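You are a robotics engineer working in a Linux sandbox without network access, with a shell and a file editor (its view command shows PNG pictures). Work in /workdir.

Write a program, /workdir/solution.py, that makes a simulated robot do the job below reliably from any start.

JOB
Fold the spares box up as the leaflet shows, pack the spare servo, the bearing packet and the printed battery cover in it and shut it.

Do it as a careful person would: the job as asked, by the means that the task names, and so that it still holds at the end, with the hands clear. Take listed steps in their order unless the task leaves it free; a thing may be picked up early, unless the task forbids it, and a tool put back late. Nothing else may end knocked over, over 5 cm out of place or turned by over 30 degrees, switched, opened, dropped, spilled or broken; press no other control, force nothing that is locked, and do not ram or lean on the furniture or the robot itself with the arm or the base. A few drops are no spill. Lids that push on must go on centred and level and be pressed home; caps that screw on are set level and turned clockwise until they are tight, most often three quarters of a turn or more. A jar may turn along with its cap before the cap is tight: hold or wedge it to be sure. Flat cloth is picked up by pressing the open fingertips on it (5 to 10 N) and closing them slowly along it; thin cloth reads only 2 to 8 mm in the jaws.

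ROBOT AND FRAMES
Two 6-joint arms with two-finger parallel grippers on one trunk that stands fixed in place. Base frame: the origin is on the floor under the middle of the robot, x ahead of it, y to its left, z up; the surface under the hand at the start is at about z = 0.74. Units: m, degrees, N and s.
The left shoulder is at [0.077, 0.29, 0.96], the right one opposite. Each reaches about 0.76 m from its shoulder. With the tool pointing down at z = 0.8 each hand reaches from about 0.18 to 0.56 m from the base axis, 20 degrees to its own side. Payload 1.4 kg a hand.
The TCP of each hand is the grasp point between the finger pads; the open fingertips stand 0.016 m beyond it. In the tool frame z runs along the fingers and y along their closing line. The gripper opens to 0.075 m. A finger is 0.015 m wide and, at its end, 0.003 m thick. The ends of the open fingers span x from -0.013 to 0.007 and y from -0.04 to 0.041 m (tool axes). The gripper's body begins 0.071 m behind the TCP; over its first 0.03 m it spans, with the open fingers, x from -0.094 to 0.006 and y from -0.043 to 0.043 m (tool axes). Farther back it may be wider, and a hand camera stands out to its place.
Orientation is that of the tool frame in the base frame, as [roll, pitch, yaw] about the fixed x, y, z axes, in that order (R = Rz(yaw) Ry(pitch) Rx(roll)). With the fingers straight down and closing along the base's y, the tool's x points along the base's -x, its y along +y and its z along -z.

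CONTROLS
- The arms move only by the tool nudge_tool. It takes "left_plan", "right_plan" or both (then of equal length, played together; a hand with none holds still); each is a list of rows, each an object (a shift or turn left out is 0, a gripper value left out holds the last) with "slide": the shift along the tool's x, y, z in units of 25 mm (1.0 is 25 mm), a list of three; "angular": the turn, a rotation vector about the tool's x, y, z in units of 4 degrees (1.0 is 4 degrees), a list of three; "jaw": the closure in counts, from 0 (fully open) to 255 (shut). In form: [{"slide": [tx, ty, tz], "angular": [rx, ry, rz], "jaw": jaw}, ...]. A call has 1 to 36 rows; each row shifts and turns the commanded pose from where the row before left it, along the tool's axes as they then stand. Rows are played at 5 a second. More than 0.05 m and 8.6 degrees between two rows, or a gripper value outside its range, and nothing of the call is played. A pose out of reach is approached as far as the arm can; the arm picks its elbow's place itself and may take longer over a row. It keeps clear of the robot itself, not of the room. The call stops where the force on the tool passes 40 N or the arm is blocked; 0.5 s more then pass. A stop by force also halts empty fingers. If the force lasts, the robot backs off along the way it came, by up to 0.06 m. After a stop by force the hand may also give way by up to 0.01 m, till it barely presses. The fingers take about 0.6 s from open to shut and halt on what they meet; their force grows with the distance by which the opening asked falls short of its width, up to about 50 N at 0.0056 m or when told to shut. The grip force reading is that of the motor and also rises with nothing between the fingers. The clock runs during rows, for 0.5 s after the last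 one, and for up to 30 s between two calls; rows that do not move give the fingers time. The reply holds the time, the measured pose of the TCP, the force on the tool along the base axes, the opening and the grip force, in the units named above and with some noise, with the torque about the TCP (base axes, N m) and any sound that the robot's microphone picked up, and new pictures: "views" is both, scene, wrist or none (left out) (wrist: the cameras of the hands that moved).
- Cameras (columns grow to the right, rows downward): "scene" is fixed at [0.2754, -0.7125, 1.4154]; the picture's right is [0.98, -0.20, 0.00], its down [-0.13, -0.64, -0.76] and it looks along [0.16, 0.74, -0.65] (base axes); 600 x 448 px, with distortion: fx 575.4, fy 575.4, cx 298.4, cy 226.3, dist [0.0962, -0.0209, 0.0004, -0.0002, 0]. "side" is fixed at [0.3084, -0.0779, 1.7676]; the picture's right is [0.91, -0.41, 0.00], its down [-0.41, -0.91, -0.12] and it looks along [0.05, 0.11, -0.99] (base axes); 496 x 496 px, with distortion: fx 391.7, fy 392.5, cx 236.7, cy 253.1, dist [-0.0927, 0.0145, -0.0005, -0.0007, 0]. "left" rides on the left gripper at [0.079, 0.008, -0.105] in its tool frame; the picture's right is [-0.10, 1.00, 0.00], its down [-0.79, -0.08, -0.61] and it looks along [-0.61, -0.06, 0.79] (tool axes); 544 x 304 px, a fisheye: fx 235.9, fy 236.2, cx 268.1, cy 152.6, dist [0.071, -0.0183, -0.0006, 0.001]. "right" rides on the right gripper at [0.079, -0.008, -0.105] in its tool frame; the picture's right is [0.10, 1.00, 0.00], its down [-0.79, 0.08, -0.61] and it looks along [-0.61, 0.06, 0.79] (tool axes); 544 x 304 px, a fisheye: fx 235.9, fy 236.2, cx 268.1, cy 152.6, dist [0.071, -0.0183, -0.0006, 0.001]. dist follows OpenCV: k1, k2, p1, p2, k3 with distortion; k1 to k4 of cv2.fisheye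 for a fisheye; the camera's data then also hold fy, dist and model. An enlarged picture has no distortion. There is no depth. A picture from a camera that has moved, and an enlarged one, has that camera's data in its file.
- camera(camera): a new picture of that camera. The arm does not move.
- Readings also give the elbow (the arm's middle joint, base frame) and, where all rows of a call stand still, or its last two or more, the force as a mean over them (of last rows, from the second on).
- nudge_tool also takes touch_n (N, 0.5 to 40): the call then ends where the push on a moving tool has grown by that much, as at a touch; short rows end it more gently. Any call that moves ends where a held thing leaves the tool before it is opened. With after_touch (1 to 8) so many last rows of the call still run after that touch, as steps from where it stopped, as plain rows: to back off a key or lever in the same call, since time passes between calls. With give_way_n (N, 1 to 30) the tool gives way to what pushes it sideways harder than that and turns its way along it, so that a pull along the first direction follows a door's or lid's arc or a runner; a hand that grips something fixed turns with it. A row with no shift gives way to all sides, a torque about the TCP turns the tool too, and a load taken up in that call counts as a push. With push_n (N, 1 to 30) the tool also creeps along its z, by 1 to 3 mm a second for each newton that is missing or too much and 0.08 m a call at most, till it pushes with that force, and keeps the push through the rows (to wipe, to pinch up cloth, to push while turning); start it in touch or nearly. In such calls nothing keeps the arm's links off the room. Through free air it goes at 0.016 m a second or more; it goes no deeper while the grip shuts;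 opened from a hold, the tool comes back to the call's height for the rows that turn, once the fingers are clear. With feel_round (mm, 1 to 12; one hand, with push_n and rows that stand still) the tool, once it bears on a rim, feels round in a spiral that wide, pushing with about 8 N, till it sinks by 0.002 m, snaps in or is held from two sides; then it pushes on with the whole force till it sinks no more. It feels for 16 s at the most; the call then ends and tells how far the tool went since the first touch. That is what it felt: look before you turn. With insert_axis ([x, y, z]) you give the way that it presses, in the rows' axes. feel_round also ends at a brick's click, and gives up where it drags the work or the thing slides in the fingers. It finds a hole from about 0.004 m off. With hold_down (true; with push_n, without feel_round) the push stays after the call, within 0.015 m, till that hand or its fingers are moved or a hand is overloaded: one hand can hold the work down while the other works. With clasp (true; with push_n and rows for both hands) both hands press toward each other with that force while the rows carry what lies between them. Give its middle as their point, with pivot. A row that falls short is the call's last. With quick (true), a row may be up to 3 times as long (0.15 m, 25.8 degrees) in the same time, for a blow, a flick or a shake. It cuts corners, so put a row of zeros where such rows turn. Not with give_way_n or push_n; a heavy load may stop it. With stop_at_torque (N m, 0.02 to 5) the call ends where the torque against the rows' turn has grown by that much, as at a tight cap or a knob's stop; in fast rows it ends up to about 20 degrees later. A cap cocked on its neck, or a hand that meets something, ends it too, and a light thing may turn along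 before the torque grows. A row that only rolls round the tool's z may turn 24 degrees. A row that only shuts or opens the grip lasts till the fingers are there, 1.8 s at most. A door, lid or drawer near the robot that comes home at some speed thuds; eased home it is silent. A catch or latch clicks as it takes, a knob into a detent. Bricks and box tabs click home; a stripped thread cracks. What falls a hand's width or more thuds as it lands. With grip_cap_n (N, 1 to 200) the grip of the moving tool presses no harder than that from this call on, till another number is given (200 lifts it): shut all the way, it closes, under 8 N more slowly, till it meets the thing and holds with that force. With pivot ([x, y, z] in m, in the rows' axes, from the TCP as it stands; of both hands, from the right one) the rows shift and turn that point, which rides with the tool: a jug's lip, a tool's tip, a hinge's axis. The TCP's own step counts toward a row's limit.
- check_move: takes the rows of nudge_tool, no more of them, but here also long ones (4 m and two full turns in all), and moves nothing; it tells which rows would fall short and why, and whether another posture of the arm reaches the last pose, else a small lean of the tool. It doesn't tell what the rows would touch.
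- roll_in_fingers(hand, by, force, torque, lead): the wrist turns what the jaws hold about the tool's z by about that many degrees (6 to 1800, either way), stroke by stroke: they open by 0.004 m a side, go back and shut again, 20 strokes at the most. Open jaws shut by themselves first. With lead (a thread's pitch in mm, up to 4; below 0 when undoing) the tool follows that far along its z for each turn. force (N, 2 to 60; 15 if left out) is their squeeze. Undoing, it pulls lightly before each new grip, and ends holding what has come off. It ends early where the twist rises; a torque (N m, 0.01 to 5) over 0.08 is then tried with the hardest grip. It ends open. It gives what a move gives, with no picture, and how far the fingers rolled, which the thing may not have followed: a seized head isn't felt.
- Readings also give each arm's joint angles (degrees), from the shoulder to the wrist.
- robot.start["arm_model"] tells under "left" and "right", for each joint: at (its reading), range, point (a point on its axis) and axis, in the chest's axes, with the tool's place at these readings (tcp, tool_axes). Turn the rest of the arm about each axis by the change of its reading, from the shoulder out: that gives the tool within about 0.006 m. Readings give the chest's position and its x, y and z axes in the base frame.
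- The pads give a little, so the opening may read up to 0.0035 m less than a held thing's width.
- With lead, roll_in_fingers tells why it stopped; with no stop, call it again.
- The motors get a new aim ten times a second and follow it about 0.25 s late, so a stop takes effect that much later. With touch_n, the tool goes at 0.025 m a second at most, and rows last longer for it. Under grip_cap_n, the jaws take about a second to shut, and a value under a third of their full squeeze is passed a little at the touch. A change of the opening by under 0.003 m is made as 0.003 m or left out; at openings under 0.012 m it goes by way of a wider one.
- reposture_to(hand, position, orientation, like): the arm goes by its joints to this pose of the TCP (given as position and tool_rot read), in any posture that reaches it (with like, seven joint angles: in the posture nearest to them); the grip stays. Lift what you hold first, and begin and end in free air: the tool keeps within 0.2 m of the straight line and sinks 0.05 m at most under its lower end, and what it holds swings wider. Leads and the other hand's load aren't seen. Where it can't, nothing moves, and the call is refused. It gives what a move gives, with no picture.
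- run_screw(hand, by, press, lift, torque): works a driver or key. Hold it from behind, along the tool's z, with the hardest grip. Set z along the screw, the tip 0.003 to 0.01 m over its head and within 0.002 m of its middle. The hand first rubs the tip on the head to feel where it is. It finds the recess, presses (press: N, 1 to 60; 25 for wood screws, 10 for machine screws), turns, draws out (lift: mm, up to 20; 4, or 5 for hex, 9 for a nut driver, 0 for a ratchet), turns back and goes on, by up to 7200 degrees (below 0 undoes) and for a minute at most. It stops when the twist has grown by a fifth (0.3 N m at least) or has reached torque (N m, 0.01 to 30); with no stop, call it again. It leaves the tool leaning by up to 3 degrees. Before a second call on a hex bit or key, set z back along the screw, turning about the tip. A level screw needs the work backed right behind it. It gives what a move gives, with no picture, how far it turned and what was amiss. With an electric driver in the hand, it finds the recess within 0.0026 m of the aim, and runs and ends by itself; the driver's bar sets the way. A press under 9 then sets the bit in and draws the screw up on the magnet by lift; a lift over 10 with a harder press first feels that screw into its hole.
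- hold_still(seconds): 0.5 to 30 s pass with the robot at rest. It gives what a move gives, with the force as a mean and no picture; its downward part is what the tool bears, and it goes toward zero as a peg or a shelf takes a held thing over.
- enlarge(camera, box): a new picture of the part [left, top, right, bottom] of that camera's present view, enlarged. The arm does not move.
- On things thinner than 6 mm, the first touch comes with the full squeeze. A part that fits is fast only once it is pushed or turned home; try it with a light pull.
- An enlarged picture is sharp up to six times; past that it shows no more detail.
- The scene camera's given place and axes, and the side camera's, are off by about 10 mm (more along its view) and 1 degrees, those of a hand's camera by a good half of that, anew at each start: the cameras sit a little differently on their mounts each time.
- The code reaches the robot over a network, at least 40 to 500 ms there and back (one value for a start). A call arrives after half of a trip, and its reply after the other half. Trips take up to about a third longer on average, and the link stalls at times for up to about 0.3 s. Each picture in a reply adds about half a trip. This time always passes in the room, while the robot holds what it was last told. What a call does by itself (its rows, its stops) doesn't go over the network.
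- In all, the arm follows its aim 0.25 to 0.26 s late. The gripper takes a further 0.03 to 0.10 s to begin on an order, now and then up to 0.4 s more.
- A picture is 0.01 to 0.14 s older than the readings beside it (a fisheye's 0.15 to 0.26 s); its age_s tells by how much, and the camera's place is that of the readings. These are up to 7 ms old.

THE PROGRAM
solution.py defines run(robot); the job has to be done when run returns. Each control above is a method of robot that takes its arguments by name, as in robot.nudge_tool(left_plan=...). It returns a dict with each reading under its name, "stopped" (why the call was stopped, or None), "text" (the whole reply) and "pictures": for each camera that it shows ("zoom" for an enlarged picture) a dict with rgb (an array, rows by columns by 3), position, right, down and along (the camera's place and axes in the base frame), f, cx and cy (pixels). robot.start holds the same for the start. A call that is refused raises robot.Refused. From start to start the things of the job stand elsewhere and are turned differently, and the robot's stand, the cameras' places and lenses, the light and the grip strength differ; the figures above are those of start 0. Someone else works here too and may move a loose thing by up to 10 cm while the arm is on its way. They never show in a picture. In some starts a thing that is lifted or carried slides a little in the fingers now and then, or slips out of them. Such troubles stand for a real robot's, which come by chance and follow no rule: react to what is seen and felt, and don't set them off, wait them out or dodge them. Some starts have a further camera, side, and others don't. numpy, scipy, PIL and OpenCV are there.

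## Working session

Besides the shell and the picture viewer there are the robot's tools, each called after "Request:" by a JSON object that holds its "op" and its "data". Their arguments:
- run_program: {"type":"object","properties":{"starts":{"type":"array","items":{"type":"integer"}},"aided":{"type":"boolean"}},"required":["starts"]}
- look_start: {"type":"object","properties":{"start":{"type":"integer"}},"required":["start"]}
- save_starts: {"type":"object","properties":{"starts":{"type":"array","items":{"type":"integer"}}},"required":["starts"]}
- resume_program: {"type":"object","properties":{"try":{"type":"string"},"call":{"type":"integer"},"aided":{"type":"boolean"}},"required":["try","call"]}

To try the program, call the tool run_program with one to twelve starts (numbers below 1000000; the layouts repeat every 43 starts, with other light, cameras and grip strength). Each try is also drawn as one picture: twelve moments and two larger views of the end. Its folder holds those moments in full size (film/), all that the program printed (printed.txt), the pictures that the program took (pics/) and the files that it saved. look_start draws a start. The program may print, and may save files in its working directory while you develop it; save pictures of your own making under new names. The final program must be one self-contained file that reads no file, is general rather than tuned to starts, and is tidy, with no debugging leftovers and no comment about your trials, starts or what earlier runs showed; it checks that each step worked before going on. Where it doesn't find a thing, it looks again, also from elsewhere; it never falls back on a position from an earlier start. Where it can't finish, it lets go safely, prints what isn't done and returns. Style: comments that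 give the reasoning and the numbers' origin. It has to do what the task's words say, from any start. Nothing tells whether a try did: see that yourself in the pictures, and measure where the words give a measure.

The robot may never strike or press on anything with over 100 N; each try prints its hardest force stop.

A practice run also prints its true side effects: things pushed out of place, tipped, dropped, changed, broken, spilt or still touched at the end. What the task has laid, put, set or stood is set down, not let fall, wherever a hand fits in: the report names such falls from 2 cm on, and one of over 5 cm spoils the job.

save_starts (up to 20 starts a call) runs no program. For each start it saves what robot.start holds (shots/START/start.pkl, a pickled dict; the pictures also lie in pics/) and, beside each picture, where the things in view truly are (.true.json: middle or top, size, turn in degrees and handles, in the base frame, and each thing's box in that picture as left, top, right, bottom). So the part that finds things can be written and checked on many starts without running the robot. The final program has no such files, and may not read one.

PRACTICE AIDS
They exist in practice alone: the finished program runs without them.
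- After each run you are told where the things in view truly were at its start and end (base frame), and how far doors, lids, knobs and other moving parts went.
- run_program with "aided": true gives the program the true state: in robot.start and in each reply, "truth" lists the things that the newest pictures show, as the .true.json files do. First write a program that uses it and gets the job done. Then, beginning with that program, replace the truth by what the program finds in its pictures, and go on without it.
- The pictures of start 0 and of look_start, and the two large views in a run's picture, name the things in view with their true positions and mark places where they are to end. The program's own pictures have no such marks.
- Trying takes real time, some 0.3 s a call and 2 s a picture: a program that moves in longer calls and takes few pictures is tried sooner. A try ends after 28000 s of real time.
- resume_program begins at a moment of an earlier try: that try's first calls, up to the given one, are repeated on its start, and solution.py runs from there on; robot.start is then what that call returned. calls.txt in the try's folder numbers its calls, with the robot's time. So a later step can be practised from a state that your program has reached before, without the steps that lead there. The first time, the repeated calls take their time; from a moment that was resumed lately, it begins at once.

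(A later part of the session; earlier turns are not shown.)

Request:
{"op": "run_program", "data": {"starts": [313453,803995,258721,398185,831909,73734,399070,646977,406616,233456,51744,383169], "aided": false}}

```text
start 313453: the program ran to its end; ended at 1067 s after 396 calls; force stops 0; side effects: none; picture: runs/093_start313453/film.png
truly, at the start (base frame, m): spares box middle [0.381, -0.048, 0.741], turned -68.0 degrees; spare servo middle [0.299, 0.151, 0.75], turned -165.0 degrees; spares box inside top [0.382, -0.048, 0.742], turned -68.0 degrees; bearing packet middle [0.474, 0.145, 0.75], turned -100.0 degrees; printed battery cover middle [0.323, -0.282, 0.749], turned 94.0 degrees; spares box left side middle [0.339, 0.057, 0.741], turned to 0.0 degrees (shut 90.0, open 0.0); spares box left front ear middle [0.256, 0.023, 0.741], turned to -0.0 degrees (shut 90.0, open 0.0); spares box left back ear middle [0.421, 0.09, 0.741], turned to 0.0 degrees (shut 90.0, open 0.0); spares box inner wall middle [0.244, -0.103, 0.741], turned to -0.0 degrees (shut 90.0, open 0.0); spares box wall top middle [0.271, -0.093, 0.741], turned to -0.0 degrees (shut 90.0, open 0.0); spares box front wall middle [0.298, -0.082, 0.741], turned to -0.0 degrees (shut 90.0, open 0.0); spares box right front ear middle [0.341, -0.186, 0.741], turned to -0.0 degrees (shut 90.0, open 0.0); spares box back wall middle [0.464, -0.014, 0.741], turned to -0.0 degrees (shut 90.0, open 0.0); spares box left lid wing middle [0.507, 0.114, 0.741], turned to -0.0 degrees (shut 90.0, open 0.0); white tray middle [0.415, 0.305, 0.758], turned -90.0 degrees; spares box right side middle [0.423, -0.153, 0.741], turned to -0.0 degrees (shut 90.0, open 0.0)
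truly, at the end (base frame, m): spares box middle [0.373, -0.031, 0.741], turned -93.0 degrees; spare servo middle [0.38, 0.016, 0.752], turned 175.0 degrees; printed battery cover middle [0.377, -0.078, 0.751], turned 87.0 degrees; orange plug middle [0.295, -0.362, 0.746], turned -90.0 degrees; white tray middle [0.415, 0.305, 0.758], turned -90.0 degrees; red plug middle [0.385, -0.362, 0.746], turned -90.0 degrees; spares box right side middle [0.369, -0.116, 0.768], turned to 90.6 degrees (shut 90.0, open 0.0); spares box right lid wing middle [0.372, -0.111, 0.772], turned to 95.4 degrees (shut 90.0, open 0.0); spares box right front ear middle [0.31, -0.084, 0.767], turned to 89.6 degrees (shut 90.0, open 0.0); spares box wall top middle [0.313, -0.028, 0.795], turned to 88.8 degrees (shut 90.0, open 0.0); yellow plug middle [0.25, -0.482, 0.746], turned -90.0 degrees; spares box right back ear middle [0.43, -0.091, 0.767], turned to 89.5 degrees (shut 90.0, open 0.0); blue plug middle [0.34, -0.482, 0.746], turned -90.0 degrees; spares box front wall middle [0.311, -0.027, 0.768], turned to 89.5 degrees (shut 90.0, open 0.0); spares box inner wall middle [0.316, -0.028, 0.768], turned to 90.4 degrees (shut 90.0, open 0.0); spares box left side middle [0.378, 0.054, 0.768], turned to 91.2 degrees (shut 90.0, open 0.0)
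truly, parts that move: spares box left side turns from 90 (shut) to 0 (open) degrees: 0 at the start, 0 to 163.3 on the way, 91.2 at the end; spares box left front ear turns from 90 (shut) to 0 (open) degrees: -0 at the start, -73.1 to 164.2 on the way, 89.6 at the end; spares box left back ear turns from 90 (shut) to 0 (open) degrees: 0 at the start, -77.4 to 172.1 on the way, 89.7 at the end; spares box inner wall turns from 90 (shut) to 0 (open) degrees: -0 at the start, -0 to 108.7 on the way, 90.4 at the end; spares box wall top turns from 90 (shut) to 0 (open) degrees: -0 at the start, -0.1 to 99.6 on the way, 88.8 at the end; spares box front wall turns from 90 (shut) to 0 (open) degrees: -0 at the start, -0.4 to 90.4 on the way, 89.5 at the end; spares box right front ear turns from 90 (shut) to 0 (open) degrees: -0 at the start, -73.6 to 163 on the way, 89.6 at the end; spares box back wall turns from 90 (shut) to 0 (open) degrees: -0 at the start, -1.8 to 90.5 on the way, 87.9 at the end
The box is folded, packed and shut.

start 803995: the program ran to its end; ended at 1102 s after 483 calls; force stops 0; side effects: none; picture: runs/093_start803995/film.png
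truly, at the start (base frame, m): spares box middle [0.413, -0.096, 0.741], turned -111.0 degrees; spare servo middle [0.367, 0.107, 0.75], turned -90.0 degrees; spares box inside top [0.415, -0.096, 0.742], turned -111.0 degrees; bearing packet middle [0.454, 0.102, 0.749], turned -85.0 degrees; printed battery cover middle [0.27, -0.334, 0.749], turned -34.0 degrees; black strap reel middle [0.35, 0.45, 0.755], turned -90.0 degrees; red strap reel middle [0.47, 0.44, 0.755], turned -90.0 degrees; spares box right side middle [0.372, -0.201, 0.741], turned to -0.0 degrees (shut 90.0, open 0.0); spares box right front ear middle [0.29, -0.169, 0.741], turned to -0.0 degrees (shut 90.0, open 0.0); spares box right back ear middle [0.455, -0.233, 0.741], turned to 0.0 degrees (shut 90.0, open 0.0); white tray middle [0.415, 0.255, 0.758], turned -90.0 degrees; spares box front wall middle [0.33, -0.064, 0.741], turned to -0.0 degrees (shut 90.0, open 0.0); orange plug middle [0.295, -0.412, 0.746], turned -90.0 degrees; spares box wall top middle [0.303, -0.053, 0.741], turned to -0.0 degrees (shut 90.0, open 0.0); red plug middle [0.385, -0.412, 0.746], turned -90.0 degrees; spares box inner wall middle [0.276, -0.042, 0.741], turned to -0.0 degrees (shut 90.0, open 0.0)
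truly, at the end (base frame, m): spares box middle [0.383, -0.033, 0.741], turned -89.0 degrees; spare servo middle [0.388, 0.018, 0.752], turned 1.0 degrees; spares box inside top [0.384, -0.033, 0.742], turned -89.0 degrees; bearing packet middle [0.385, -0.032, 0.751], turned -178.0 degrees; printed battery cover middle [0.39, -0.079, 0.751], turned -89.0 degrees; white tray middle [0.415, 0.255, 0.758], turned -90.0 degrees; orange plug middle [0.295, -0.412, 0.746], turned -90.0 degrees; spares box right side middle [0.385, -0.119, 0.768], turned to 90.4 degrees (shut 90.0, open 0.0); spares box right lid wing middle [0.388, -0.114, 0.773], turned to 94.6 degrees (shut 90.0, open 0.0); spares box right front ear middle [0.325, -0.091, 0.768], turned to 89.6 degrees (shut 90.0, open 0.0); red plug middle [0.385, -0.412, 0.746], turned -90.0 degrees; black strap reel middle [0.35, 0.45, 0.755], turned -90.0 degrees; spares box wall top middle [0.323, -0.035, 0.795], turned to 88.0 degrees (shut 90.0, open 0.0); spares box front wall middle [0.321, -0.035, 0.768], turned to 89.5 degrees (shut 90.0, open 0.0); spares box inner wall middle [0.326, -0.035, 0.769], turned to 91.2 degrees (shut 90.0, open 0.0); spares box right back ear middle [0.444, -0.089, 0.768], turned to 90.0 degrees (shut 90.0, open 0.0)
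truly, parts that move: spares box right side turns from 90 (shut) to 0 (open) degrees: -0 at the start, -0 to 163.1 on the way, 90.4 at the end; spares box right front ear turns from 90 (shut) to 0 (open) degrees: -0 at the start, -72.6 to 161.8 on the way, 89.6 at the end; spares box right back ear turns from 90 (shut) to 0 (open) degrees: 0 at the start, -76.3 to 172.1 on the way, 90 at the end; spares box front wall turns from 90 (shut) to 0 (open) degrees: -0 at the start, -0.1 to 90.5 on the way, 89.5 at the end; spares box wall top turns from 90 (shut) to 0 (open) degrees: -0 at the start, -0 to 89.8 on the way, 88 at the end; spares box inner wall turns from 90 (shut) to 0 (open) degrees: -0 at the start, -0 to 108.6 on the way, 91.2 at the end; spares box left front ear turns from 90 (shut) to 0 (open) degrees: -0 at the start, -64.4 to 163.3 on the way, 89.6 at the end; spares box left side turns from 90 (shut) to 0 (open) degrees: -0 at the start, -0 to 161 on the way, 91.2 at the end
The box is folded, packed and shut.

start 258721: the program ran to its end; ended at 1065 s after 444 calls; force stops 0; side effects: none; picture: runs/093_start258721/film.png
truly, at the start (base frame, m): spares box middle [0.321, -0.068, 0.741], turned -84.0 degrees; spare servo middle [0.209, 0.136, 0.75], turned -109.0 degrees; spares box inside top [0.322, -0.067, 0.742], turned -84.0 degrees; bearing packet middle [0.516, 0.121, 0.749], turned 108.0 degrees; printed battery cover middle [0.346, -0.281, 0.749], turned -90.0 degrees; spares box left side middle [0.308, 0.045, 0.741], turned to -0.0 degrees (shut 90.0, open 0.0); spares box left front ear middle [0.22, 0.035, 0.741], turned to -0.0 degrees (shut 90.0, open 0.0); spares box right side middle [0.333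, -0.18, 0.741], turned to -0.0 degrees (shut 90.0, open 0.0); spares box right back ear middle [0.421, -0.17, 0.741], turned to 0.0 degrees (shut 90.0, open 0.0); red plug middle [0.335, -0.362, 0.746], turned -90.0 degrees; spares box left back ear middle [0.396, 0.054, 0.741], turned to 0.0 degrees (shut 90.0, open 0.0); spares box front wall middle [0.232, -0.077, 0.741], turned to -0.0 degrees (shut 90.0, open 0.0); spares box right front ear middle [0.244, -0.189, 0.741], turned to -0.0 degrees (shut 90.0, open 0.0); spares box wall top middle [0.203, -0.08, 0.741], turned to -0.0 degrees (shut 90.0, open 0.0); spares box right lid wing middle [0.508, -0.151, 0.741], turned to 0.0 degrees (shut 90.0, open 0.0); spares box inner wall middle [0.174, -0.083, 0.741], turned to -0.0 degrees (shut 90.0, open 0.0)
truly, at the end (base frame, m): spares box middle [0.373, -0.034, 0.741], turned -91.0 degrees; spare servo middle [0.376, 0.015, 0.752], turned -3.0 degrees; spares box inside top [0.374, -0.034, 0.742], turned -91.0 degrees; bearing packet middle [0.373, -0.032, 0.751], turned -1.0 degrees; printed battery cover middle [0.377, -0.081, 0.751], turned -92.0 degrees; white tray middle [0.365, 0.305, 0.758], turned -90.0 degrees; orange plug middle [0.245, -0.362, 0.746], turned -90.0 degrees; red plug middle [0.335, -0.362, 0.746], turned -90.0 degrees; spares box right side middle [0.371, -0.12, 0.768], turned to 90.8 degrees (shut 90.0, open 0.0); spares box right lid wing middle [0.375, -0.115, 0.772], turned to 95.1 degrees (shut 90.0, open 0.0); spares box right front ear middle [0.312, -0.089, 0.767], turned to 89.6 degrees (shut 90.0, open 0.0); blue plug middle [0.29, -0.482, 0.746], turned -90.0 degrees; spares box wall top middle [0.313, -0.033, 0.795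], turned to 86.7 degrees (shut 90.0, open 0.0); spares box left side middle [0.374, 0.051, 0.768], turned to 91.2 degrees (shut 90.0, open 0.0); yellow plug middle [0.2, -0.482, 0.746], turned -90.0 degrees; spares box left lid wing middle [0.377, 0.047, 0.772], turned to 94.2 degrees (shut 90.0, open 0.0)
truly, parts that move: spares box left side turns from 90 (shut) to 0 (open) degrees: -0 at the start, -0 to 163 on the way, 91.2 at the end; spares box left front ear turns from 90 (shut) to 0 (open) degrees: -0 at the start, -72.2 to 162.5 on the way, 89.6 at the end; spares box right side turns from 90 (shut) to 0 (open) degrees: -0 at the start, -0 to 162.9 on the way, 90.8 at the end; spares box right back ear turns from 90 (shut) to 0 (open) degrees: 0 at the start, -74.1 to 172.1 on the way, 89.6 at the end; spares box left back ear turns from 90 (shut) to 0 (open) degrees: 0 at the start, -75.3 to 172.1 on the way, 89.8 at the end; spares box front wall turns from 90 (shut) to 0 (open) degrees: -0 at the start, -0.1 to 90.4 on the way, 89.5 at the end; spares box right front ear turns from 90 (shut) to 0 (open) degrees: -0 at the start, -71.9 to 162.7 on the way, 89.6 at the end; spares box wall top turns from 90 (shut) to 0 (open) degrees: -0 at the start, -0 to 88.2 on the way, 86.7 at the end
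The box is folded, packed and shut.

start 398185: the program ran to its end; ended at 1094 s after 479 calls; force stops 0; side effects: none; picture: runs/093_start398185/film.png
truly, at the start (base frame, m): spares box middle [0.477, -0.084, 0.741], turned -96.0 degrees; spare servo middle [0.356, 0.074, 0.75], turned -107.0 degrees; spares box inside top [0.478, -0.085, 0.742], turned -96.0 degrees; bearing packet middle [0.542, 0.099, 0.749], turned -104.0 degrees; printed battery cover middle [0.466, -0.293, 0.749], turned -123.0 degrees; spares box left front ear middle [0.401, 0.037, 0.741], turned to -0.0 degrees (shut 90.0, open 0.0); spares box inner wall middle [0.33, -0.068, 0.741], turned to -0.0 degrees (shut 90.0, open 0.0); spares box wall top middle [0.359, -0.071, 0.741], turned to -0.0 degrees (shut 90.0, open 0.0); spares box left side middle [0.49, 0.028, 0.741], turned to -0.0 degrees (shut 90.0, open 0.0); spares box right front ear middle [0.376, -0.187, 0.741], turned to -0.0 degrees (shut 90.0, open 0.0); spares box front wall middle [0.388, -0.075, 0.741], turned to -0.0 degrees (shut 90.0, open 0.0); spares box right side middle [0.465, -0.197, 0.741], turned to -0.0 degrees (shut 90.0, open 0.0); white tray middle [0.515, 0.255, 0.758], turned -90.0 degrees; spares box left back ear middle [0.577, 0.018, 0.741], turned to 0.0 degrees (shut 90.0, open 0.0); orange plug middle [0.395, -0.412, 0.746], turned -90.0 degrees; spares box back wall middle [0.566, -0.094, 0.741], turned to -0.0 degrees (shut 90.0, open 0.0)
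truly, at the end (base frame, m): spares box middle [0.379, -0.049, 0.741], turned -94.0 degrees; spare servo middle [0.386, 0.002, 0.752], turned -4.0 degrees; spares box inside top [0.38, -0.049, 0.742], turned -94.0 degrees; bearing packet middle [0.38, -0.043, 0.751], turned 177.0 degrees; printed battery cover middle [0.377, -0.098, 0.751], turned -93.0 degrees; spares box right side middle [0.374, -0.135, 0.768], turned to 90.1 degrees (shut 90.0, open 0.0); spares box right lid wing middle [0.377, -0.13, 0.772], turned to 94.5 degrees (shut 90.0, open 0.0); orange plug middle [0.395, -0.412, 0.746], turned -90.0 degrees; white tray middle [0.515, 0.255, 0.758], turned -90.0 degrees; spares box wall top middle [0.319, -0.045, 0.795], turned to 89.7 degrees (shut 90.0, open 0.0); spares box right back ear middle [0.435, -0.11, 0.768], turned to 89.8 degrees (shut 90.0, open 0.0); black strap reel middle [0.45, 0.45, 0.755], turned -90.0 degrees; spares box lid middle [0.385, -0.049, 0.792], turned to 94.7 degrees (shut 90.0, open 0.0); spares box front wall middle [0.317, -0.045, 0.768], turned to 89.5 degrees (shut 90.0, open 0.0); spares box inner wall middle [0.322, -0.045, 0.768], turned to 89.6 degrees (shut 90.0, open 0.0); spares box lid flap middle [0.326, -0.045, 0.767], turned to 85.2 degrees (shut 90.0, open 0.0)
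truly, parts that move: spares box left front ear turns from 90 (shut) to 0 (open) degrees: -0 at the start, -72.2 to 163.4 on the way, 89.6 at the end; spares box inner wall turns from 90 (shut) to 0 (open) degrees: -0 at the start, -0 to 105.7 on the way, 89.6 at the end; spares box wall top turns from 90 (shut) to 0 (open) degrees: -0 at the start, -0 to 98.4 on the way, 89.7 at the end; spares box left side turns from 90 (shut) to 0 (open) degrees: -0 at the start, -0 to 163.1 on the way, 91.2 at the end; spares box right front ear turns from 90 (shut) to 0 (open) degrees: -0 at the start, -71.7 to 163.3 on the way, 89.6 at the end; spares box front wall turns from 90 (shut) to 0 (open) degrees: -0 at the start, -0.6 to 90.5 on the way, 89.5 at the end; spares box right side turns from 90 (shut) to 0 (open) degrees: -0 at the start, -0 to 162.7 on the way, 90.1 at the end; spares box left back ear turns from 90 (shut) to 0 (open) degrees: 0 at the start, -75.3 to 172.1 on the way, 90.2 at the end
The box is folded, packed and shut.

start 831909: the program ran to its end; ended at 1096 s after 403 calls; force stops 0; side effects: none; picture: runs/093_start831909/film.png
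truly, at the start (base frame, m): spares box middle [0.332, 0.045, 0.741], turned -66.0 degrees; spare servo middle [0.288, 0.245, 0.75], turned 59.0 degrees; spares box inside top [0.333, 0.045, 0.742], turned -66.0 degrees; bearing packet middle [0.423, 0.247, 0.75], turned -61.0 degrees; printed battery cover middle [0.34, -0.168, 0.749], turned -64.0 degrees; spares box left back ear middle [0.366, 0.184, 0.741], turned to 0.0 degrees (shut 90.0, open 0.0); spares box right front ear middle [0.297, -0.095, 0.741], turned to -0.0 degrees (shut 90.0, open 0.0); spares box front wall middle [0.25, 0.008, 0.741], turned to -0.0 degrees (shut 90.0, open 0.0); spares box wall top middle [0.224, -0.005, 0.741], turned to -0.0 degrees (shut 90.0, open 0.0); white tray middle [0.415, 0.405, 0.758], turned -90.0 degrees; spares box left lid wing middle [0.451, 0.212, 0.741], turned to -0.0 degrees (shut 90.0, open 0.0); spares box inner wall middle [0.197, -0.017, 0.741], turned to -0.0 degrees (shut 90.0, open 0.0); spares box left side middle [0.285, 0.148, 0.741], turned to 0.0 degrees (shut 90.0, open 0.0); spares box right side middle [0.379, -0.058, 0.741], turned to -0.0 degrees (shut 90.0, open 0.0); spares box left front ear middle [0.204, 0.11, 0.741], turned to -0.0 degrees (shut 90.0, open 0.0); spares box back wall middle [0.413, 0.082, 0.741], turned to -0.0 degrees (shut 90.0, open 0.0)
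truly, at the end (base frame, m): spares box middle [0.381, -0.001, 0.741], turned -90.0 degrees; spare servo middle [0.381, 0.047, 0.752], turned 0.0 degrees; bearing packet middle [0.38, 0.0, 0.751], turned -178.0 degrees; printed battery cover middle [0.386, -0.045, 0.751], turned -91.0 degrees; orange plug middle [0.295, -0.262, 0.746], turned -90.0 degrees; red plug middle [0.385, -0.262, 0.746], turned -90.0 degrees; yellow plug middle [0.25, -0.382, 0.746], turned -90.0 degrees; blue plug middle [0.34, -0.382, 0.746], turned -90.0 degrees; spares box left side middle [0.381, 0.084, 0.768], turned to 91.2 degrees (shut 90.0, open 0.0); white tray middle [0.415, 0.405, 0.758], turned -90.0 degrees; spares box left lid wing middle [0.384, 0.079, 0.773], turned to 95.4 degrees (shut 90.0, open 0.0); spares box right side middle [0.382, -0.087, 0.768], turned to 90.1 degrees (shut 90.0, open 0.0); spares box left front ear middle [0.321, 0.055, 0.767], turned to 89.6 degrees (shut 90.0, open 0.0); spares box right lid wing middle [0.384, -0.082, 0.773], turned to 94.2 degrees (shut 90.0, open 0.0); spares box right front ear middle [0.322, -0.058, 0.768], turned to 89.6 degrees (shut 90.0, open 0.0); spares box wall top middle [0.321, -0.001, 0.795], turned to 87.2 degrees (shut 90.0, open 0.0)
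truly, parts that move: spares box left back ear turns from 90 (shut) to 0 (open) degrees: 0 at the start, -74.2 to 172.1 on the way, 91.4 at the end; spares box right front ear turns from 90 (shut) to 0 (open) degrees: -0 at the start, -72.4 to 164 on the way, 89.6 at the end; spares box front wall turns from 90 (shut) to 0 (open) degrees: -0 at the start, -0.1 to 90.4 on the way, 89.5 at the end; spares box wall top turns from 90 (shut) to 0 (open) degrees: -0 at the start, -0 to 99 on the way, 87.2 at the end; spares box left lid wing turns from 90 (shut) to 0 (open) degrees: -0 at the start, -0.4 to 172 on the way, 95.4 at the end; spares box inner wall turns from 90 (shut) to 0 (open) degrees: -0 at the start, -0 to 107.3 on the way, 92.1 at the end; spares box left side turns from 90 (shut) to 0 (open) degrees: 0 at the start, 0 to 162.8 on the way, 91.2 at the end; spares box right side turns from 90 (shut) to 0 (open) degrees: -0 at the start, -0 to 163.2 on the way, 90.1 at the end
The box is folded, packed and shut.

start 73734: the program ran to its end; ended at 1108 s after 468 calls; force stops 0; side effects: none; picture: runs/093_start73734/film.png
truly, at the start (base frame, m): spares box middle [0.403, 0.071, 0.741], turned -93.0 degrees; spare servo middle [0.261, 0.282, 0.75], turned -144.0 degrees; spares box inside top [0.405, 0.071, 0.742], turned -93.0 degrees; bearing packet middle [0.467, 0.288, 0.749], turned 161.0 degrees; printed battery cover middle [0.444, -0.117, 0.749], turned -35.0 degrees; spares box right front ear middle [0.308, -0.036, 0.741], turned to -0.0 degrees (shut 90.0, open 0.0); spares box wall top middle [0.285, 0.078, 0.741], turned to -0.0 degrees (shut 90.0, open 0.0); spares box right side middle [0.397, -0.042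, 0.741], turned to -0.0 degrees (shut 90.0, open 0.0); spares box inner wall middle [0.256, 0.08, 0.741], turned to -0.0 degrees (shut 90.0, open 0.0); spares box front wall middle [0.314, 0.076, 0.741], turned to -0.0 degrees (shut 90.0, open 0.0); spares box left front ear middle [0.321, 0.189, 0.741], turned to -0.0 degrees (shut 90.0, open 0.0); orange plug middle [0.295, -0.212, 0.746], turned -90.0 degrees; spares box left side middle [0.41, 0.184, 0.741], turned to -0.0 degrees (shut 90.0, open 0.0); red plug middle [0.385, -0.212, 0.746], turned -90.0 degrees; spares box right back ear middle [0.485, -0.046, 0.741], turned to 0.0 degrees (shut 90.0, open 0.0); spares box left back ear middle [0.498, 0.179, 0.741], turned to 0.0 degrees (shut 90.0, open 0.0)
truly, at the end (base frame, m): spares box middle [0.379, -0.001, 0.741], turned -92.0 degrees; spare servo middle [0.388, 0.047, 0.752], turned 174.0 degrees; bearing packet middle [0.381, 0.001, 0.751], turned -2.0 degrees; printed battery cover middle [0.382, -0.048, 0.751], turned -94.0 degrees; yellow plug middle [0.25, -0.332, 0.746], turned -90.0 degrees; orange plug middle [0.295, -0.212, 0.746], turned -90.0 degrees; blue plug middle [0.34, -0.332, 0.746], turned -90.0 degrees; red plug middle [0.385, -0.212, 0.746], turned -90.0 degrees; spares box left side middle [0.383, 0.084, 0.768], turned to 91.0 degrees (shut 90.0, open 0.0); spares box right side middle [0.376, -0.087, 0.768], turned to 90.4 degrees (shut 90.0, open 0.0); spares box left lid wing middle [0.386, 0.08, 0.772], turned to 94.7 degrees (shut 90.0, open 0.0); spares box right lid wing middle [0.379, -0.082, 0.772], turned to 94.6 degrees (shut 90.0, open 0.0); spares box left front ear middle [0.322, 0.058, 0.767], turned to 89.6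 degrees (shut 90.0, open 0.0); white tray middle [0.415, 0.455, 0.758], turned -90.0 degrees; spares box wall top middle [0.319, 0.001, 0.795], turned to 88.2 degrees (shut 90.0, open 0.0); spares box right back ear middle [0.437, -0.061, 0.768], turned to 89.6 degrees (shut 90.0, open 0.0)
truly, parts that move: spares box right front ear turns from 90 (shut) to 0 (open) degrees: -0 at the start, -72.4 to 162.6 on the way, 89.6 at the end; spares box wall top turns from 90 (shut) to 0 (open) degrees: -0 at the start, -0 to 99.2 on the way, 88.2 at the end; spares box right side turns from 90 (shut) to 0 (open) degrees: -0 at the start, -0 to 163.1 on the way, 90.4 at the end; spares box inner wall turns from 90 (shut) to 0 (open) degrees: -0 at the start, -0 to 106.6 on the way, 91.1 at the end; spares box front wall turns from 90 (shut) to 0 (open) degrees: -0 at the start, -0.6 to 90.5 on the way, 89.5 at the end; spares box left front ear turns from 90 (shut) to 0 (open) degrees: -0 at the start, -71.5 to 163.1 on the way, 89.6 at the end; spares box left side turns from 90 (shut) to 0 (open) degrees: -0 at the start, -0 to 162.7 on the way, 91 at the end; spares box right back ear turns from 90 (shut) to 0 (open) degrees: 0 at the start, -75.8 to 172.1 on the way, 89.6 at the end
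The box is folded, packed and shut.

start 399070: the program ran to its end; ended at 1025 s after 414 calls; force stops 0; side effects: none; picture: runs/093_start399070/film.png
truly, at the start (base frame, m): spares box middle [0.364, -0.091, 0.741], turned -93.0 degrees; spare servo middle [0.229, 0.113, 0.75], turned -180.0 degrees; spares box inside top [0.366, -0.091, 0.742], turned -93.0 degrees; bearing packet middle [0.379, 0.147, 0.749], turned -104.0 degrees; printed battery cover middle [0.254, -0.275, 0.749], turned 64.0 degrees; spares box left front ear middle [0.28, 0.025, 0.741], turned to -0.0 degrees (shut 90.0, open 0.0); spares box left side middle [0.369, 0.022, 0.741], turned to -0.0 degrees (shut 90.0, open 0.0); spares box right front ear middle [0.271, -0.2, 0.741], turned to -0.0 degrees (shut 90.0, open 0.0); spares box left back ear middle [0.458, 0.018, 0.741], turned to 0.0 degrees (shut 90.0, open 0.0); spares box right side middle [0.36, -0.204, 0.741], turned to -0.0 degrees (shut 90.0, open 0.0); spares box front wall middle [0.275, -0.087, 0.741], turned to -0.0 degrees (shut 90.0, open 0.0); spares box wall top middle [0.246, -0.086, 0.741], turned to -0.0 degrees (shut 90.0, open 0.0); spares box inner wall middle [0.217, -0.085, 0.741], turned to -0.0 degrees (shut 90.0, open 0.0); spares box right back ear middle [0.448, -0.208, 0.741], turned to 0.0 degrees (shut 90.0, open 0.0); white tray middle [0.365, 0.305, 0.758], turned -90.0 degrees; spares box back wall middle [0.454, -0.095, 0.741], turned to -0.0 degrees (shut 90.0, open 0.0)
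truly, at the end (base frame, m): spares box middle [0.388, -0.022, 0.741], turned -88.0 degrees; spare servo middle [0.392, 0.029, 0.752], turned 180.0 degrees; spares box inside top [0.39, -0.022, 0.742], turned -88.0 degrees; printed battery cover middle [0.392, -0.067, 0.751], turned 94.0 degrees; white tray middle [0.365, 0.305, 0.758], turned -90.0 degrees; red plug middle [0.335, -0.362, 0.746], turned -90.0 degrees; orange plug middle [0.245, -0.362, 0.746], turned -90.0 degrees; spares box right side middle [0.391, -0.108, 0.768], turned to 90.2 degrees (shut 90.0, open 0.0); spares box right front ear middle [0.33, -0.08, 0.768], turned to 89.6 degrees (shut 90.0, open 0.0); spares box wall top middle [0.328, -0.024, 0.795], turned to 86.3 degrees (shut 90.0, open 0.0); black strap reel middle [0.3, 0.5, 0.755], turned -90.0 degrees; blue plug middle [0.29, -0.482, 0.746], turned -90.0 degrees; spares box left side middle [0.386, 0.064, 0.768], turned to 91.1 degrees (shut 90.0, open 0.0); spares box left lid wing middle [0.389, 0.059, 0.774], turned to 93.6 degrees (shut 90.0, open 0.0); spares box lid flap middle [0.335, -0.023, 0.77], turned to 86.9 degrees (shut 90.0, open 0.0); spares box front wall middle [0.326, -0.024, 0.768], turned to 89.5 degrees (shut 90.0, open 0.0)
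truly, parts that move: spares box left front ear turns from 90 (shut) to 0 (open) degrees: -0 at the start, -69.9 to 163 on the way, 89.6 at the end; spares box left side turns from 90 (shut) to 0 (open) degrees: -0 at the start, -0 to 162.4 on the way, 91.1 at the end; spares box right front ear turns from 90 (shut) to 0 (open) degrees: -0 at the start, -71.5 to 162.5 on the way, 89.6 at the end; spares box left back ear turns from 90 (shut) to 0 (open) degrees: 0 at the start, -70.1 to 172.1 on the way, 90.5 at the end; spares box right side turns from 90 (shut) to 0 (open) degrees: -0 at the start, -0 to 162.7 on the way, 90.2 at the end; spares box front wall turns from 90 (shut) to 0 (open) degrees: -0 at the start, -0.3 to 90.4 on the way, 89.5 at the end; spares box wall top turns from 90 (shut) to 0 (open) degrees: -0 at the start, -0 to 87.9 on the way, 86.3 at the end; spares box inner wall turns from 90 (shut) to 0 (open) degrees: -0 at the start, -0 to 108.6 on the way, 93 at the end
The box is folded, packed and shut.

start 646977: the program ran to its end; ended at 1102 s after 465 calls; force stops 0; side effects: none; picture: runs/093_start646977/film.png
truly, at the start (base frame, m): spares box middle [0.412, -0.042, 0.741], turned -78.0 degrees; spare servo middle [0.299, 0.142, 0.75], turned -51.0 degrees; spares box inside top [0.413, -0.042, 0.742], turned -78.0 degrees; bearing packet middle [0.525, 0.145, 0.749], turned -50.0 degrees; printed battery cover middle [0.291, -0.267, 0.749], turned -23.0 degrees; spares box right front ear middle [0.349, -0.171, 0.741], turned to -0.0 degrees (shut 90.0, open 0.0); spares box wall top middle [0.296, -0.067, 0.741], turned to -0.0 degrees (shut 90.0, open 0.0); spares box inner wall middle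 [0.268, -0.073, 0.741], turned to -0.0 degrees (shut 90.0, open 0.0); spares box front wall middle [0.325, -0.061, 0.741], turned to -0.0 degrees (shut 90.0, open 0.0); spares box left front ear middle [0.301, 0.049, 0.741], turned to -0.0 degrees (shut 90.0, open 0.0); spares box right side middle [0.436, -0.153, 0.741], turned to -0.0 degrees (shut 90.0, open 0.0); spares box left side middle [0.388, 0.068, 0.741], turned to -0.0 degrees (shut 90.0, open 0.0); orange plug middle [0.295, -0.362, 0.746], turned -90.0 degrees; spares box right back ear middle [0.522, -0.134, 0.741], turned to 0.0 degrees (shut 90.0, open 0.0); spares box back wall middle [0.499, -0.023, 0.741], turned to -0.0 degrees (shut 90.0, open 0.0); red plug middle [0.385, -0.362, 0.746], turned -90.0 degrees
truly, at the end (base frame, m): spares box middle [0.376, -0.026, 0.741], turned -88.0 degrees; spare servo middle [0.378, 0.023, 0.752], turned 1.0 degrees; spares box inside top [0.377, -0.026, 0.742], turned -88.0 degrees; printed battery cover middle [0.384, -0.073, 0.751], turned -89.0 degrees; orange plug middle [0.295, -0.362, 0.746], turned -90.0 degrees; red plug middle [0.385, -0.362, 0.746], turned -90.0 degrees; white tray middle [0.415, 0.305, 0.758], turned -90.0 degrees; spares box right side middle [0.379, -0.111, 0.768], turned to 90.3 degrees (shut 90.0, open 0.0); spares box right front ear middle [0.318, -0.084, 0.768], turned to 89.6 degrees (shut 90.0, open 0.0); spares box wall top middle [0.316, -0.027, 0.795], turned to 87.5 degrees (shut 90.0, open 0.0); spares box front wall middle [0.314, -0.027, 0.768], turned to 89.5 degrees (shut 90.0, open 0.0); spares box inner wall middle [0.319, -0.027, 0.769], turned to 91.7 degrees (shut 90.0, open 0.0); black strap reel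 middle [0.35, 0.5, 0.755], turned -90.0 degrees; spares box lid flap middle [0.323, -0.027, 0.766], turned to 84.8 degrees (shut 90.0, open 0.0); spares box lid middle [0.382, -0.025, 0.792], turned to 95.1 degrees (shut 90.0, open 0.0); blue plug middle [0.34, -0.482, 0.746], turned -90.0 degrees
truly, parts that move: spares box right front ear turns from 90 (shut) to 0 (open) degrees: -0 at the start, -73.2 to 161.9 on the way, 89.6 at the end; spares box wall top turns from 90 (shut) to 0 (open) degrees: -0 at the start, -0 to 99.5 on the way, 87.5 at the end; spares box inner wall turns from 90 (shut) to 0 (open) degrees: -0 at the start, -0 to 107.9 on the way, 91.7 at the end; spares box front wall turns from 90 (shut) to 0 (open) degrees: -0 at the start, -0.2 to 90.5 on the way, 89.5 at the end; spares box left front ear turns from 90 (shut) to 0 (open) degrees: -0 at the start, -72.2 to 165.4 on the way, 89.6 at the end; spares box right side turns from 90 (shut) to 0 (open) degrees: -0 at the start, -0 to 163.3 on the way, 90.3 at the end; spares box left side turns from 90 (shut) to 0 (open) degrees: -0 at the start, -0 to 163 on the way, 91 at the end; spares box right back ear turns from 90 (shut) to 0 (open) degrees: 0 at the start, -77.6 to 172.1 on the way, 89.5 at the end
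The box is folded, packed and shut.

start 406616: the program ran to its end; ended at 993 s after 438 calls; force stops 0; side effects: none; picture: runs/093_start406616/film.png
truly, at the start (base frame, m): spares box middle [0.336, 0.021, 0.741], turned -58.0 degrees; spare servo middle [0.307, 0.2, 0.75], turned 13.0 degrees; spares box inside top [0.337, 0.021, 0.742], turned -58.0 degrees; bearing packet middle [0.406, 0.205, 0.751], turned 106.0 degrees; printed battery cover middle [0.376, -0.231, 0.749], turned -15.0 degrees; spares box right front ear middle [0.321, -0.122, 0.741], turned to -0.0 degrees (shut 90.0, open 0.0); spares box left back ear middle [0.351, 0.163, 0.741], turned to 0.0 degrees (shut 90.0, open 0.0); spares box right side middle [0.396, -0.075, 0.741], turned to -0.0 degrees (shut 90.0, open 0.0); spares box left lid wing middle [0.433, 0.202, 0.741], turned to -0.0 degrees (shut 90.0, open 0.0); spares box front wall middle [0.261, -0.027, 0.741], turned to -0.0 degrees (shut 90.0, open 0.0); spares box wall top middle [0.236, -0.042, 0.741], turned to -0.0 degrees (shut 90.0, open 0.0); spares box left side middle [0.276, 0.117, 0.741], turned to 0.0 degrees (shut 90.0, open 0.0); spares box inner wall middle [0.211, -0.058, 0.741], turned to -0.0 degrees (shut 90.0, open 0.0); spares box back wall middle [0.412, 0.068, 0.741], turned to -0.0 degrees (shut 90.0, open 0.0); white tray middle [0.415, 0.355, 0.758], turned -90.0 degrees; spares box right back ear middle [0.471, -0.028, 0.741], turned to 0.0 degrees (shut 90.0, open 0.0)
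truly, at the end (base frame, m): spares box middle [0.382, 0.005, 0.741], turned -92.0 degrees; spare servo middle [0.385, 0.052, 0.752], turned -6.0 degrees; spares box inside top [0.384, 0.005, 0.742], turned -92.0 degrees; bearing packet middle [0.384, 0.009, 0.751], turned -2.0 degrees; printed battery cover middle [0.383, -0.039, 0.751], turned -92.0 degrees; orange plug middle [0.295, -0.312, 0.746], turned -90.0 degrees; red plug middle [0.385, -0.312, 0.746], turned -90.0 degrees; white tray middle [0.415, 0.355, 0.758], turned -90.0 degrees; yellow plug middle [0.25, -0.432, 0.746], turned -90.0 degrees; blue plug middle [0.34, -0.432, 0.746], turned -90.0 degrees; spares box left side middle [0.386, 0.091, 0.768], turned to 91.3 degrees (shut 90.0, open 0.0); spares box left lid wing middle [0.389, 0.086, 0.772], turned to 95.0 degrees (shut 90.0, open 0.0); spares box left front ear middle [0.325, 0.063, 0.767], turned to 89.6 degrees (shut 90.0, open 0.0); spares box right side middle [0.379, -0.081, 0.768], turned to 89.6 degrees (shut 90.0, open 0.0); spares box right lid wing middle [0.383, -0.076, 0.772], turned to 94.5 degrees (shut 90.0, open 0.0); spares box wall top middle [0.322, 0.007, 0.795], turned to 87.1 degrees (shut 90.0, open 0.0)
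truly, parts that move: spares box right front ear turns from 90 (shut) to 0 (open) degrees: -0 at the start, -72.2 to 163 on the way, 89.6 at the end; spares box left back ear turns from 90 (shut) to 0 (open) degrees: 0 at the start, -72.2 to 172.1 on the way, 89.9 at the end; spares box right side turns from 90 (shut) to 0 (open) degrees: -0 at the start, -0 to 163 on the way, 89.6 at the end; spares box left lid wing turns from 90 (shut) to 0 (open) degrees: -0 at the start, -0 to 172 on the way, 95 at the end; spares box front wall turns from 90 (shut) to 0 (open) degrees: -0 at the start, -0.2 to 90.4 on the way, 89.5 at the end; spares box wall top turns from 90 (shut) to 0 (open) degrees: -0 at the start, -0 to 98 on the way, 87.1 at the end; spares box left side turns from 90 (shut) to 0 (open) degrees: 0 at the start, 0 to 162.8 on the way, 91.3 at the end; spares box inner wall turns from 90 (shut) to 0 (open) degrees: -0 at the start, -0 to 108.7 on the way, 92.1 at the end
The box is folded, packed and shut.

start 233456: the program ran to its end; ended at 1192 s after 469 calls; force stops 0; side effects: none; picture: runs/093_start233456/film.png
truly, at the start (base frame, m): spares box middle [0.466, 0.041, 0.741], turned -115.0 degrees; spare servo middle [0.406, 0.229, 0.751], turned -3.0 degrees; spares box inside top [0.467, 0.041, 0.742], turned -115.0 degrees; bearing packet middle [0.695, 0.123, 0.749], turned -173.0 degrees; printed battery cover middle [0.487, -0.18, 0.749], turned 62.0 degrees; spares box right front ear middle [0.338, -0.023, 0.741], turned to -0.0 degrees (shut 90.0, open 0.0); spares box right side middle [0.418, -0.061, 0.741], turned to -0.0 degrees (shut 90.0, open 0.0); spares box front wall middle [0.385, 0.079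, 0.741], turned to -0.0 degrees (shut 90.0, open 0.0); spares box wall top middle [0.359, 0.091, 0.741], turned to -0.0 degrees (shut 90.0, open 0.0); spares box right back ear middle [0.499, -0.098, 0.741], turned to 0.0 degrees (shut 90.0, open 0.0); spares box inner wall middle [0.332, 0.104, 0.741], turned to -0.0 degrees (shut 90.0, open 0.0); orange plug middle [0.395, -0.262, 0.746], turned -90.0 degrees; spares box left front ear middle [0.433, 0.181, 0.741], turned to -0.0 degrees (shut 90.0, open 0.0); spares box back wall middle [0.547, 0.004, 0.741], turned to -0.0 degrees (shut 90.0, open 0.0); red plug middle [0.485, -0.262, 0.746], turned -90.0 degrees; spares box right lid wing middle [0.584, -0.127, 0.741], turned to 0.0 degrees (shut 90.0, open 0.0)
truly, at the end (base frame, m): spares box middle [0.371, 0.017, 0.741], turned -88.0 degrees; spare servo middle [0.373, 0.066, 0.752], turned 1.0 degrees; bearing packet middle [0.376, 0.02, 0.751], turned -178.0 degrees; printed battery cover middle [0.374, -0.029, 0.751], turned 94.0 degrees; orange plug middle [0.395, -0.262, 0.746], turned -90.0 degrees; yellow plug middle [0.35, -0.382, 0.746], turned -90.0 degrees; spares box left lid wing middle [0.37, 0.097, 0.776], turned to 95.5 degrees (shut 90.0, open 0.0); spares box left side middle [0.368, 0.102, 0.768], turned to 91.1 degrees (shut 90.0, open 0.0); blue plug middle [0.44, -0.382, 0.746], turned -90.0 degrees; spares box left front ear middle [0.309, 0.071, 0.767], turned to 89.6 degrees (shut 90.0, open 0.0); red plug middle [0.485, -0.262, 0.746], turned -90.0 degrees; spares box right side middle [0.374, -0.07, 0.768], turned to 89.4 degrees (shut 90.0, open 0.0); spares box right lid wing middle [0.376, -0.064, 0.776], turned to 95.4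 degrees (shut 90.0, open 0.0); spares box left back ear middle [0.428, 0.076, 0.767], turned to 89.9 degrees (shut 90.0, open 0.0); spares box wall top middle [0.311, 0.014, 0.795], turned to 87.9 degrees (shut 90.0, open 0.0); spares box lid flap middle [0.317, 0.015, 0.774], turned to 88.4 degrees (shut 90.0, open 0.0)
truly, parts that move: spares box right front ear turns from 90 (shut) to 0 (open) degrees: -0 at the start, -71.9 to 163.3 on the way, 89.6 at the end; spares box right side turns from 90 (shut) to 0 (open) degrees: -0 at the start, -0 to 162.9 on the way, 89.4 at the end; spares box front wall turns from 90 (shut) to 0 (open) degrees: -0 at the start, -0.4 to 90.5 on the way, 89.5 at the end; spares box wall top turns from 90 (shut) to 0 (open) degrees: -0 at the start, -0 to 89.4 on the way, 87.9 at the end; spares box right back ear turns from 90 (shut) to 0 (open) degrees: 0 at the start, -74.3 to 172.1 on the way, 89.5 at the end; spares box inner wall turns from 90 (shut) to 0 (open) degrees: -0 at the start, -0 to 108.3 on the way, 91.4 at the end; spares box left front ear turns from 90 (shut) to 0 (open) degrees: -0 at the start, -72.7 to 162.8 on the way, 89.6 at the end; spares box back wall turns from 90 (shut) to 0 (open) degrees: -0 at the start, -1.8 to 90.5 on the way, 87.8 at the end
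The box is folded, packed and shut.

start 51744: the program ran to its end; ended at 1107 s after 394 calls; force stops 0; side effects: none; picture: runs/093_start51744/film.png
truly, at the start (base frame, m): spares box middle [0.38, -0.006, 0.741], turned -113.0 degrees; spare servo middle [0.264, 0.201, 0.75], turned 165.0 degrees; spares box inside top [0.381, -0.007, 0.742], turned -113.0 degrees; bearing packet middle [0.407, 0.2, 0.749], turned 156.0 degrees; printed battery cover middle [0.3, -0.211, 0.749], turned -62.0 degrees; spares box right front ear middle [0.254, -0.076, 0.741], turned to -0.0 degrees (shut 90.0, open 0.0); spares box right side middle [0.336, -0.111, 0.741], turned to -0.0 degrees (shut 90.0, open 0.0); spares box front wall middle [0.298, 0.028, 0.741], turned to -0.0 degrees (shut 90.0, open 0.0); spares box left front ear middle [0.342, 0.132, 0.741], turned to -0.0 degrees (shut 90.0, open 0.0); spares box wall top middle [0.271, 0.04, 0.741], turned to -0.0 degrees (shut 90.0, open 0.0); spares box inner wall middle [0.244, 0.051, 0.741], turned to -0.0 degrees (shut 90.0, open 0.0); spares box left side middle [0.424, 0.098, 0.741], turned to -0.0 degrees (shut 90.0, open 0.0); spares box right back ear middle [0.418, -0.145, 0.741], turned to 0.0 degrees (shut 90.0, open 0.0); spares box back wall middle [0.462, -0.041, 0.741], turned to -0.0 degrees (shut 90.0, open 0.0); white tray middle [0.365, 0.355, 0.758], turned -90.0 degrees; spares box left back ear middle [0.505, 0.063, 0.741], turned to 0.0 degrees (shut 90.0, open 0.0)
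truly, at the end (base frame, m): spares box middle [0.386, 0.011, 0.741], turned -91.0 degrees; spare servo middle [0.394, 0.06, 0.752], turned 179.0 degrees; spares box inside top [0.387, 0.011, 0.742], turned -91.0 degrees; bearing packet middle [0.388, 0.015, 0.751], turned -1.0 degrees; printed battery cover middle [0.393, -0.036, 0.751], turned -91.0 degrees; red plug middle [0.335, -0.312, 0.746], turned -90.0 degrees; orange plug middle [0.245, -0.312, 0.746], turned -90.0 degrees; white tray middle [0.365, 0.355, 0.758], turned -90.0 degrees; blue plug middle [0.29, -0.432, 0.746], turned -90.0 degrees; spares box left side middle [0.388, 0.096, 0.768], turned to 91.3 degrees (shut 90.0, open 0.0); yellow plug middle [0.2, -0.432, 0.746], turned -90.0 degrees; spares box left lid wing middle [0.391, 0.091, 0.772], turned to 96.7 degrees (shut 90.0, open 0.0); spares box left front ear middle [0.327, 0.068, 0.767], turned to 89.6 degrees (shut 90.0, open 0.0); spares box right side middle [0.385, -0.075, 0.768], turned to 89.6 degrees (shut 90.0, open 0.0); spares box right front ear middle [0.325, -0.045, 0.768], turned to 89.6 degrees (shut 90.0, open 0.0); spares box wall top middle [0.326, 0.012, 0.795], turned to 87.2 degrees (shut 90.0, open 0.0)
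truly, parts that move: spares box right front ear turns from 90 (shut) to 0 (open) degrees: -0 at the start, -70.6 to 163.9 on the way, 89.6 at the end; spares box right side turns from 90 (shut) to 0 (open) degrees: -0 at the start, -0 to 162.4 on the way, 89.6 at the end; spares box front wall turns from 90 (shut) to 0 (open) degrees: -0 at the start, -0.4 to 90.4 on the way, 89.5 at the end; spares box left front ear turns from 90 (shut) to 0 (open) degrees: -0 at the start, -72.3 to 162.1 on the way, 89.6 at the end; spares box wall top turns from 90 (shut) to 0 (open) degrees: -0 at the start, -0 to 99.5 on the way, 87.2 at the end; spares box inner wall turns from 90 (shut) to 0 (open) degrees: -0 at the start, -0 to 107.8 on the way, 92 at the end; spares box left side turns from 90 (shut) to 0 (open) degrees: -0 at the start, -0 to 163.1 on the way, 91.3 at the end; spares box right back ear turns from 90 (shut) to 0 (open) degrees: 0 at the start, -70.9 to 172.1 on the way, 89.5 at the end
The box is folded, packed and shut.

start 383169: the program ran to its end; ended at 1079 s after 459 calls; force stops 0; side effects: none; picture: runs/093_start383169/film.png
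truly, at the start (base frame, m): spares box middle [0.391, -0.124, 0.741], turned -105.0 degrees; spare servo middle [0.435, 0.097, 0.75], turned -59.0 degrees; spares box inside top [0.392, -0.124, 0.742], turned -105.0 degrees; bearing packet middle [0.34, 0.097, 0.749], turned 99.0 degrees; printed battery cover middle [0.322, -0.318, 0.749], turned -118.0 degrees; spares box right side middle [0.361, -0.233, 0.741], turned to -0.0 degrees (shut 90.0, open 0.0); spares box right front ear middle [0.276, -0.209, 0.741], turned to -0.0 degrees (shut 90.0, open 0.0); spares box left front ear middle [0.335, 0.008, 0.741], turned to -0.0 degrees (shut 90.0, open 0.0); spares box front wall middle [0.305, -0.101, 0.741], turned to -0.0 degrees (shut 90.0, open 0.0); spares box right back ear middle [0.447, -0.256, 0.741], turned to 0.0 degrees (shut 90.0, open 0.0); spares box wall top middle [0.277, -0.093, 0.741], turned to -0.0 degrees (shut 90.0, open 0.0); spares box back wall middle [0.477, -0.148, 0.741], turned to -0.0 degrees (shut 90.0, open 0.0); spares box inner wall middle [0.249, -0.085, 0.741], turned to -0.0 degrees (shut 90.0, open 0.0); spares box left side middle [0.421, -0.015, 0.741], turned to -0.0 degrees (shut 90.0, open 0.0); spares box right lid wing middle [0.536, -0.27, 0.741], turned to 0.0 degrees (shut 90.0, open 0.0); white tray middle [0.465, 0.255, 0.758], turned -90.0 degrees
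truly, at the end (base frame, m): spares box middle [0.386, -0.035, 0.741], turned -90.0 degrees; spare servo middle [0.394, 0.015, 0.752], turned -3.0 degrees; spares box inside top [0.387, -0.035, 0.742], turned -90.0 degrees; bearing packet middle [0.388, -0.03, 0.751], turned 0.0 degrees; printed battery cover middle [0.39, -0.082, 0.751], turned -89.0 degrees; orange plug middle [0.345, -0.412, 0.746], turned -90.0 degrees; spares box right side middle [0.387, -0.121, 0.768], turned to 90.4 degrees (shut 90.0, open 0.0); spares box right front ear middle [0.327, -0.092, 0.768], turned to 89.6 degrees (shut 90.0, open 0.0); white tray middle [0.465, 0.255, 0.758], turned -90.0 degrees; red plug middle [0.435, -0.412, 0.746], turned -90.0 degrees; black strap reel middle [0.4, 0.45, 0.755], turned -90.0 degrees; spares box wall top middle [0.326, -0.035, 0.795], turned to 86.6 degrees (shut 90.0, open 0.0); spares box right back ear middle [0.446, -0.092, 0.768], turned to 89.5 degrees (shut 90.0, open 0.0); spares box front wall middle [0.324, -0.035, 0.768], turned to 89.5 degrees (shut 90.0, open 0.0); spares box inner wall middle [0.329, -0.035, 0.769], turned to 92.6 degrees (shut 90.0, open 0.0); spares box lid flap middle [0.333, -0.035, 0.767], turned to 85.4 degrees (shut 90.0, open 0.0)
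truly, parts that move: spares box right side turns from 90 (shut) to 0 (open) degrees: -0 at the start, -0 to 162.7 on the way, 90.4 at the end; spares box right front ear turns from 90 (shut) to 0 (open) degrees: -0 at the start, -71.6 to 161.7 on the way, 89.6 at the end; spares box left front ear turns from 90 (shut) to 0 (open) degrees: -0 at the start, -71.7 to 163.9 on the way, 89.6 at the end; spares box front wall turns from 90 (shut) to 0 (open) degrees: -0 at the start, -0.1 to 90.4 on the way, 89.5 at the end; spares box right back ear turns from 90 (shut) to 0 (open) degrees: 0 at the start, -72.7 to 172.1 on the way, 89.5 at the end; spares box wall top turns from 90 (shut) to 0 (open) degrees: -0 at the start, -0 to 88.2 on the way, 86.6 at the end; spares box back wall turns from 90 (shut) to 0 (open) degrees: -0 at the start, -1.7 to 90.5 on the way, 87.9 at the end; spares box inner wall turns from 90 (shut) to 0 (open) degrees: -0 at the start, -0 to 109 on the way, 92.6 at the end
The box is folded, packed and shut.
```

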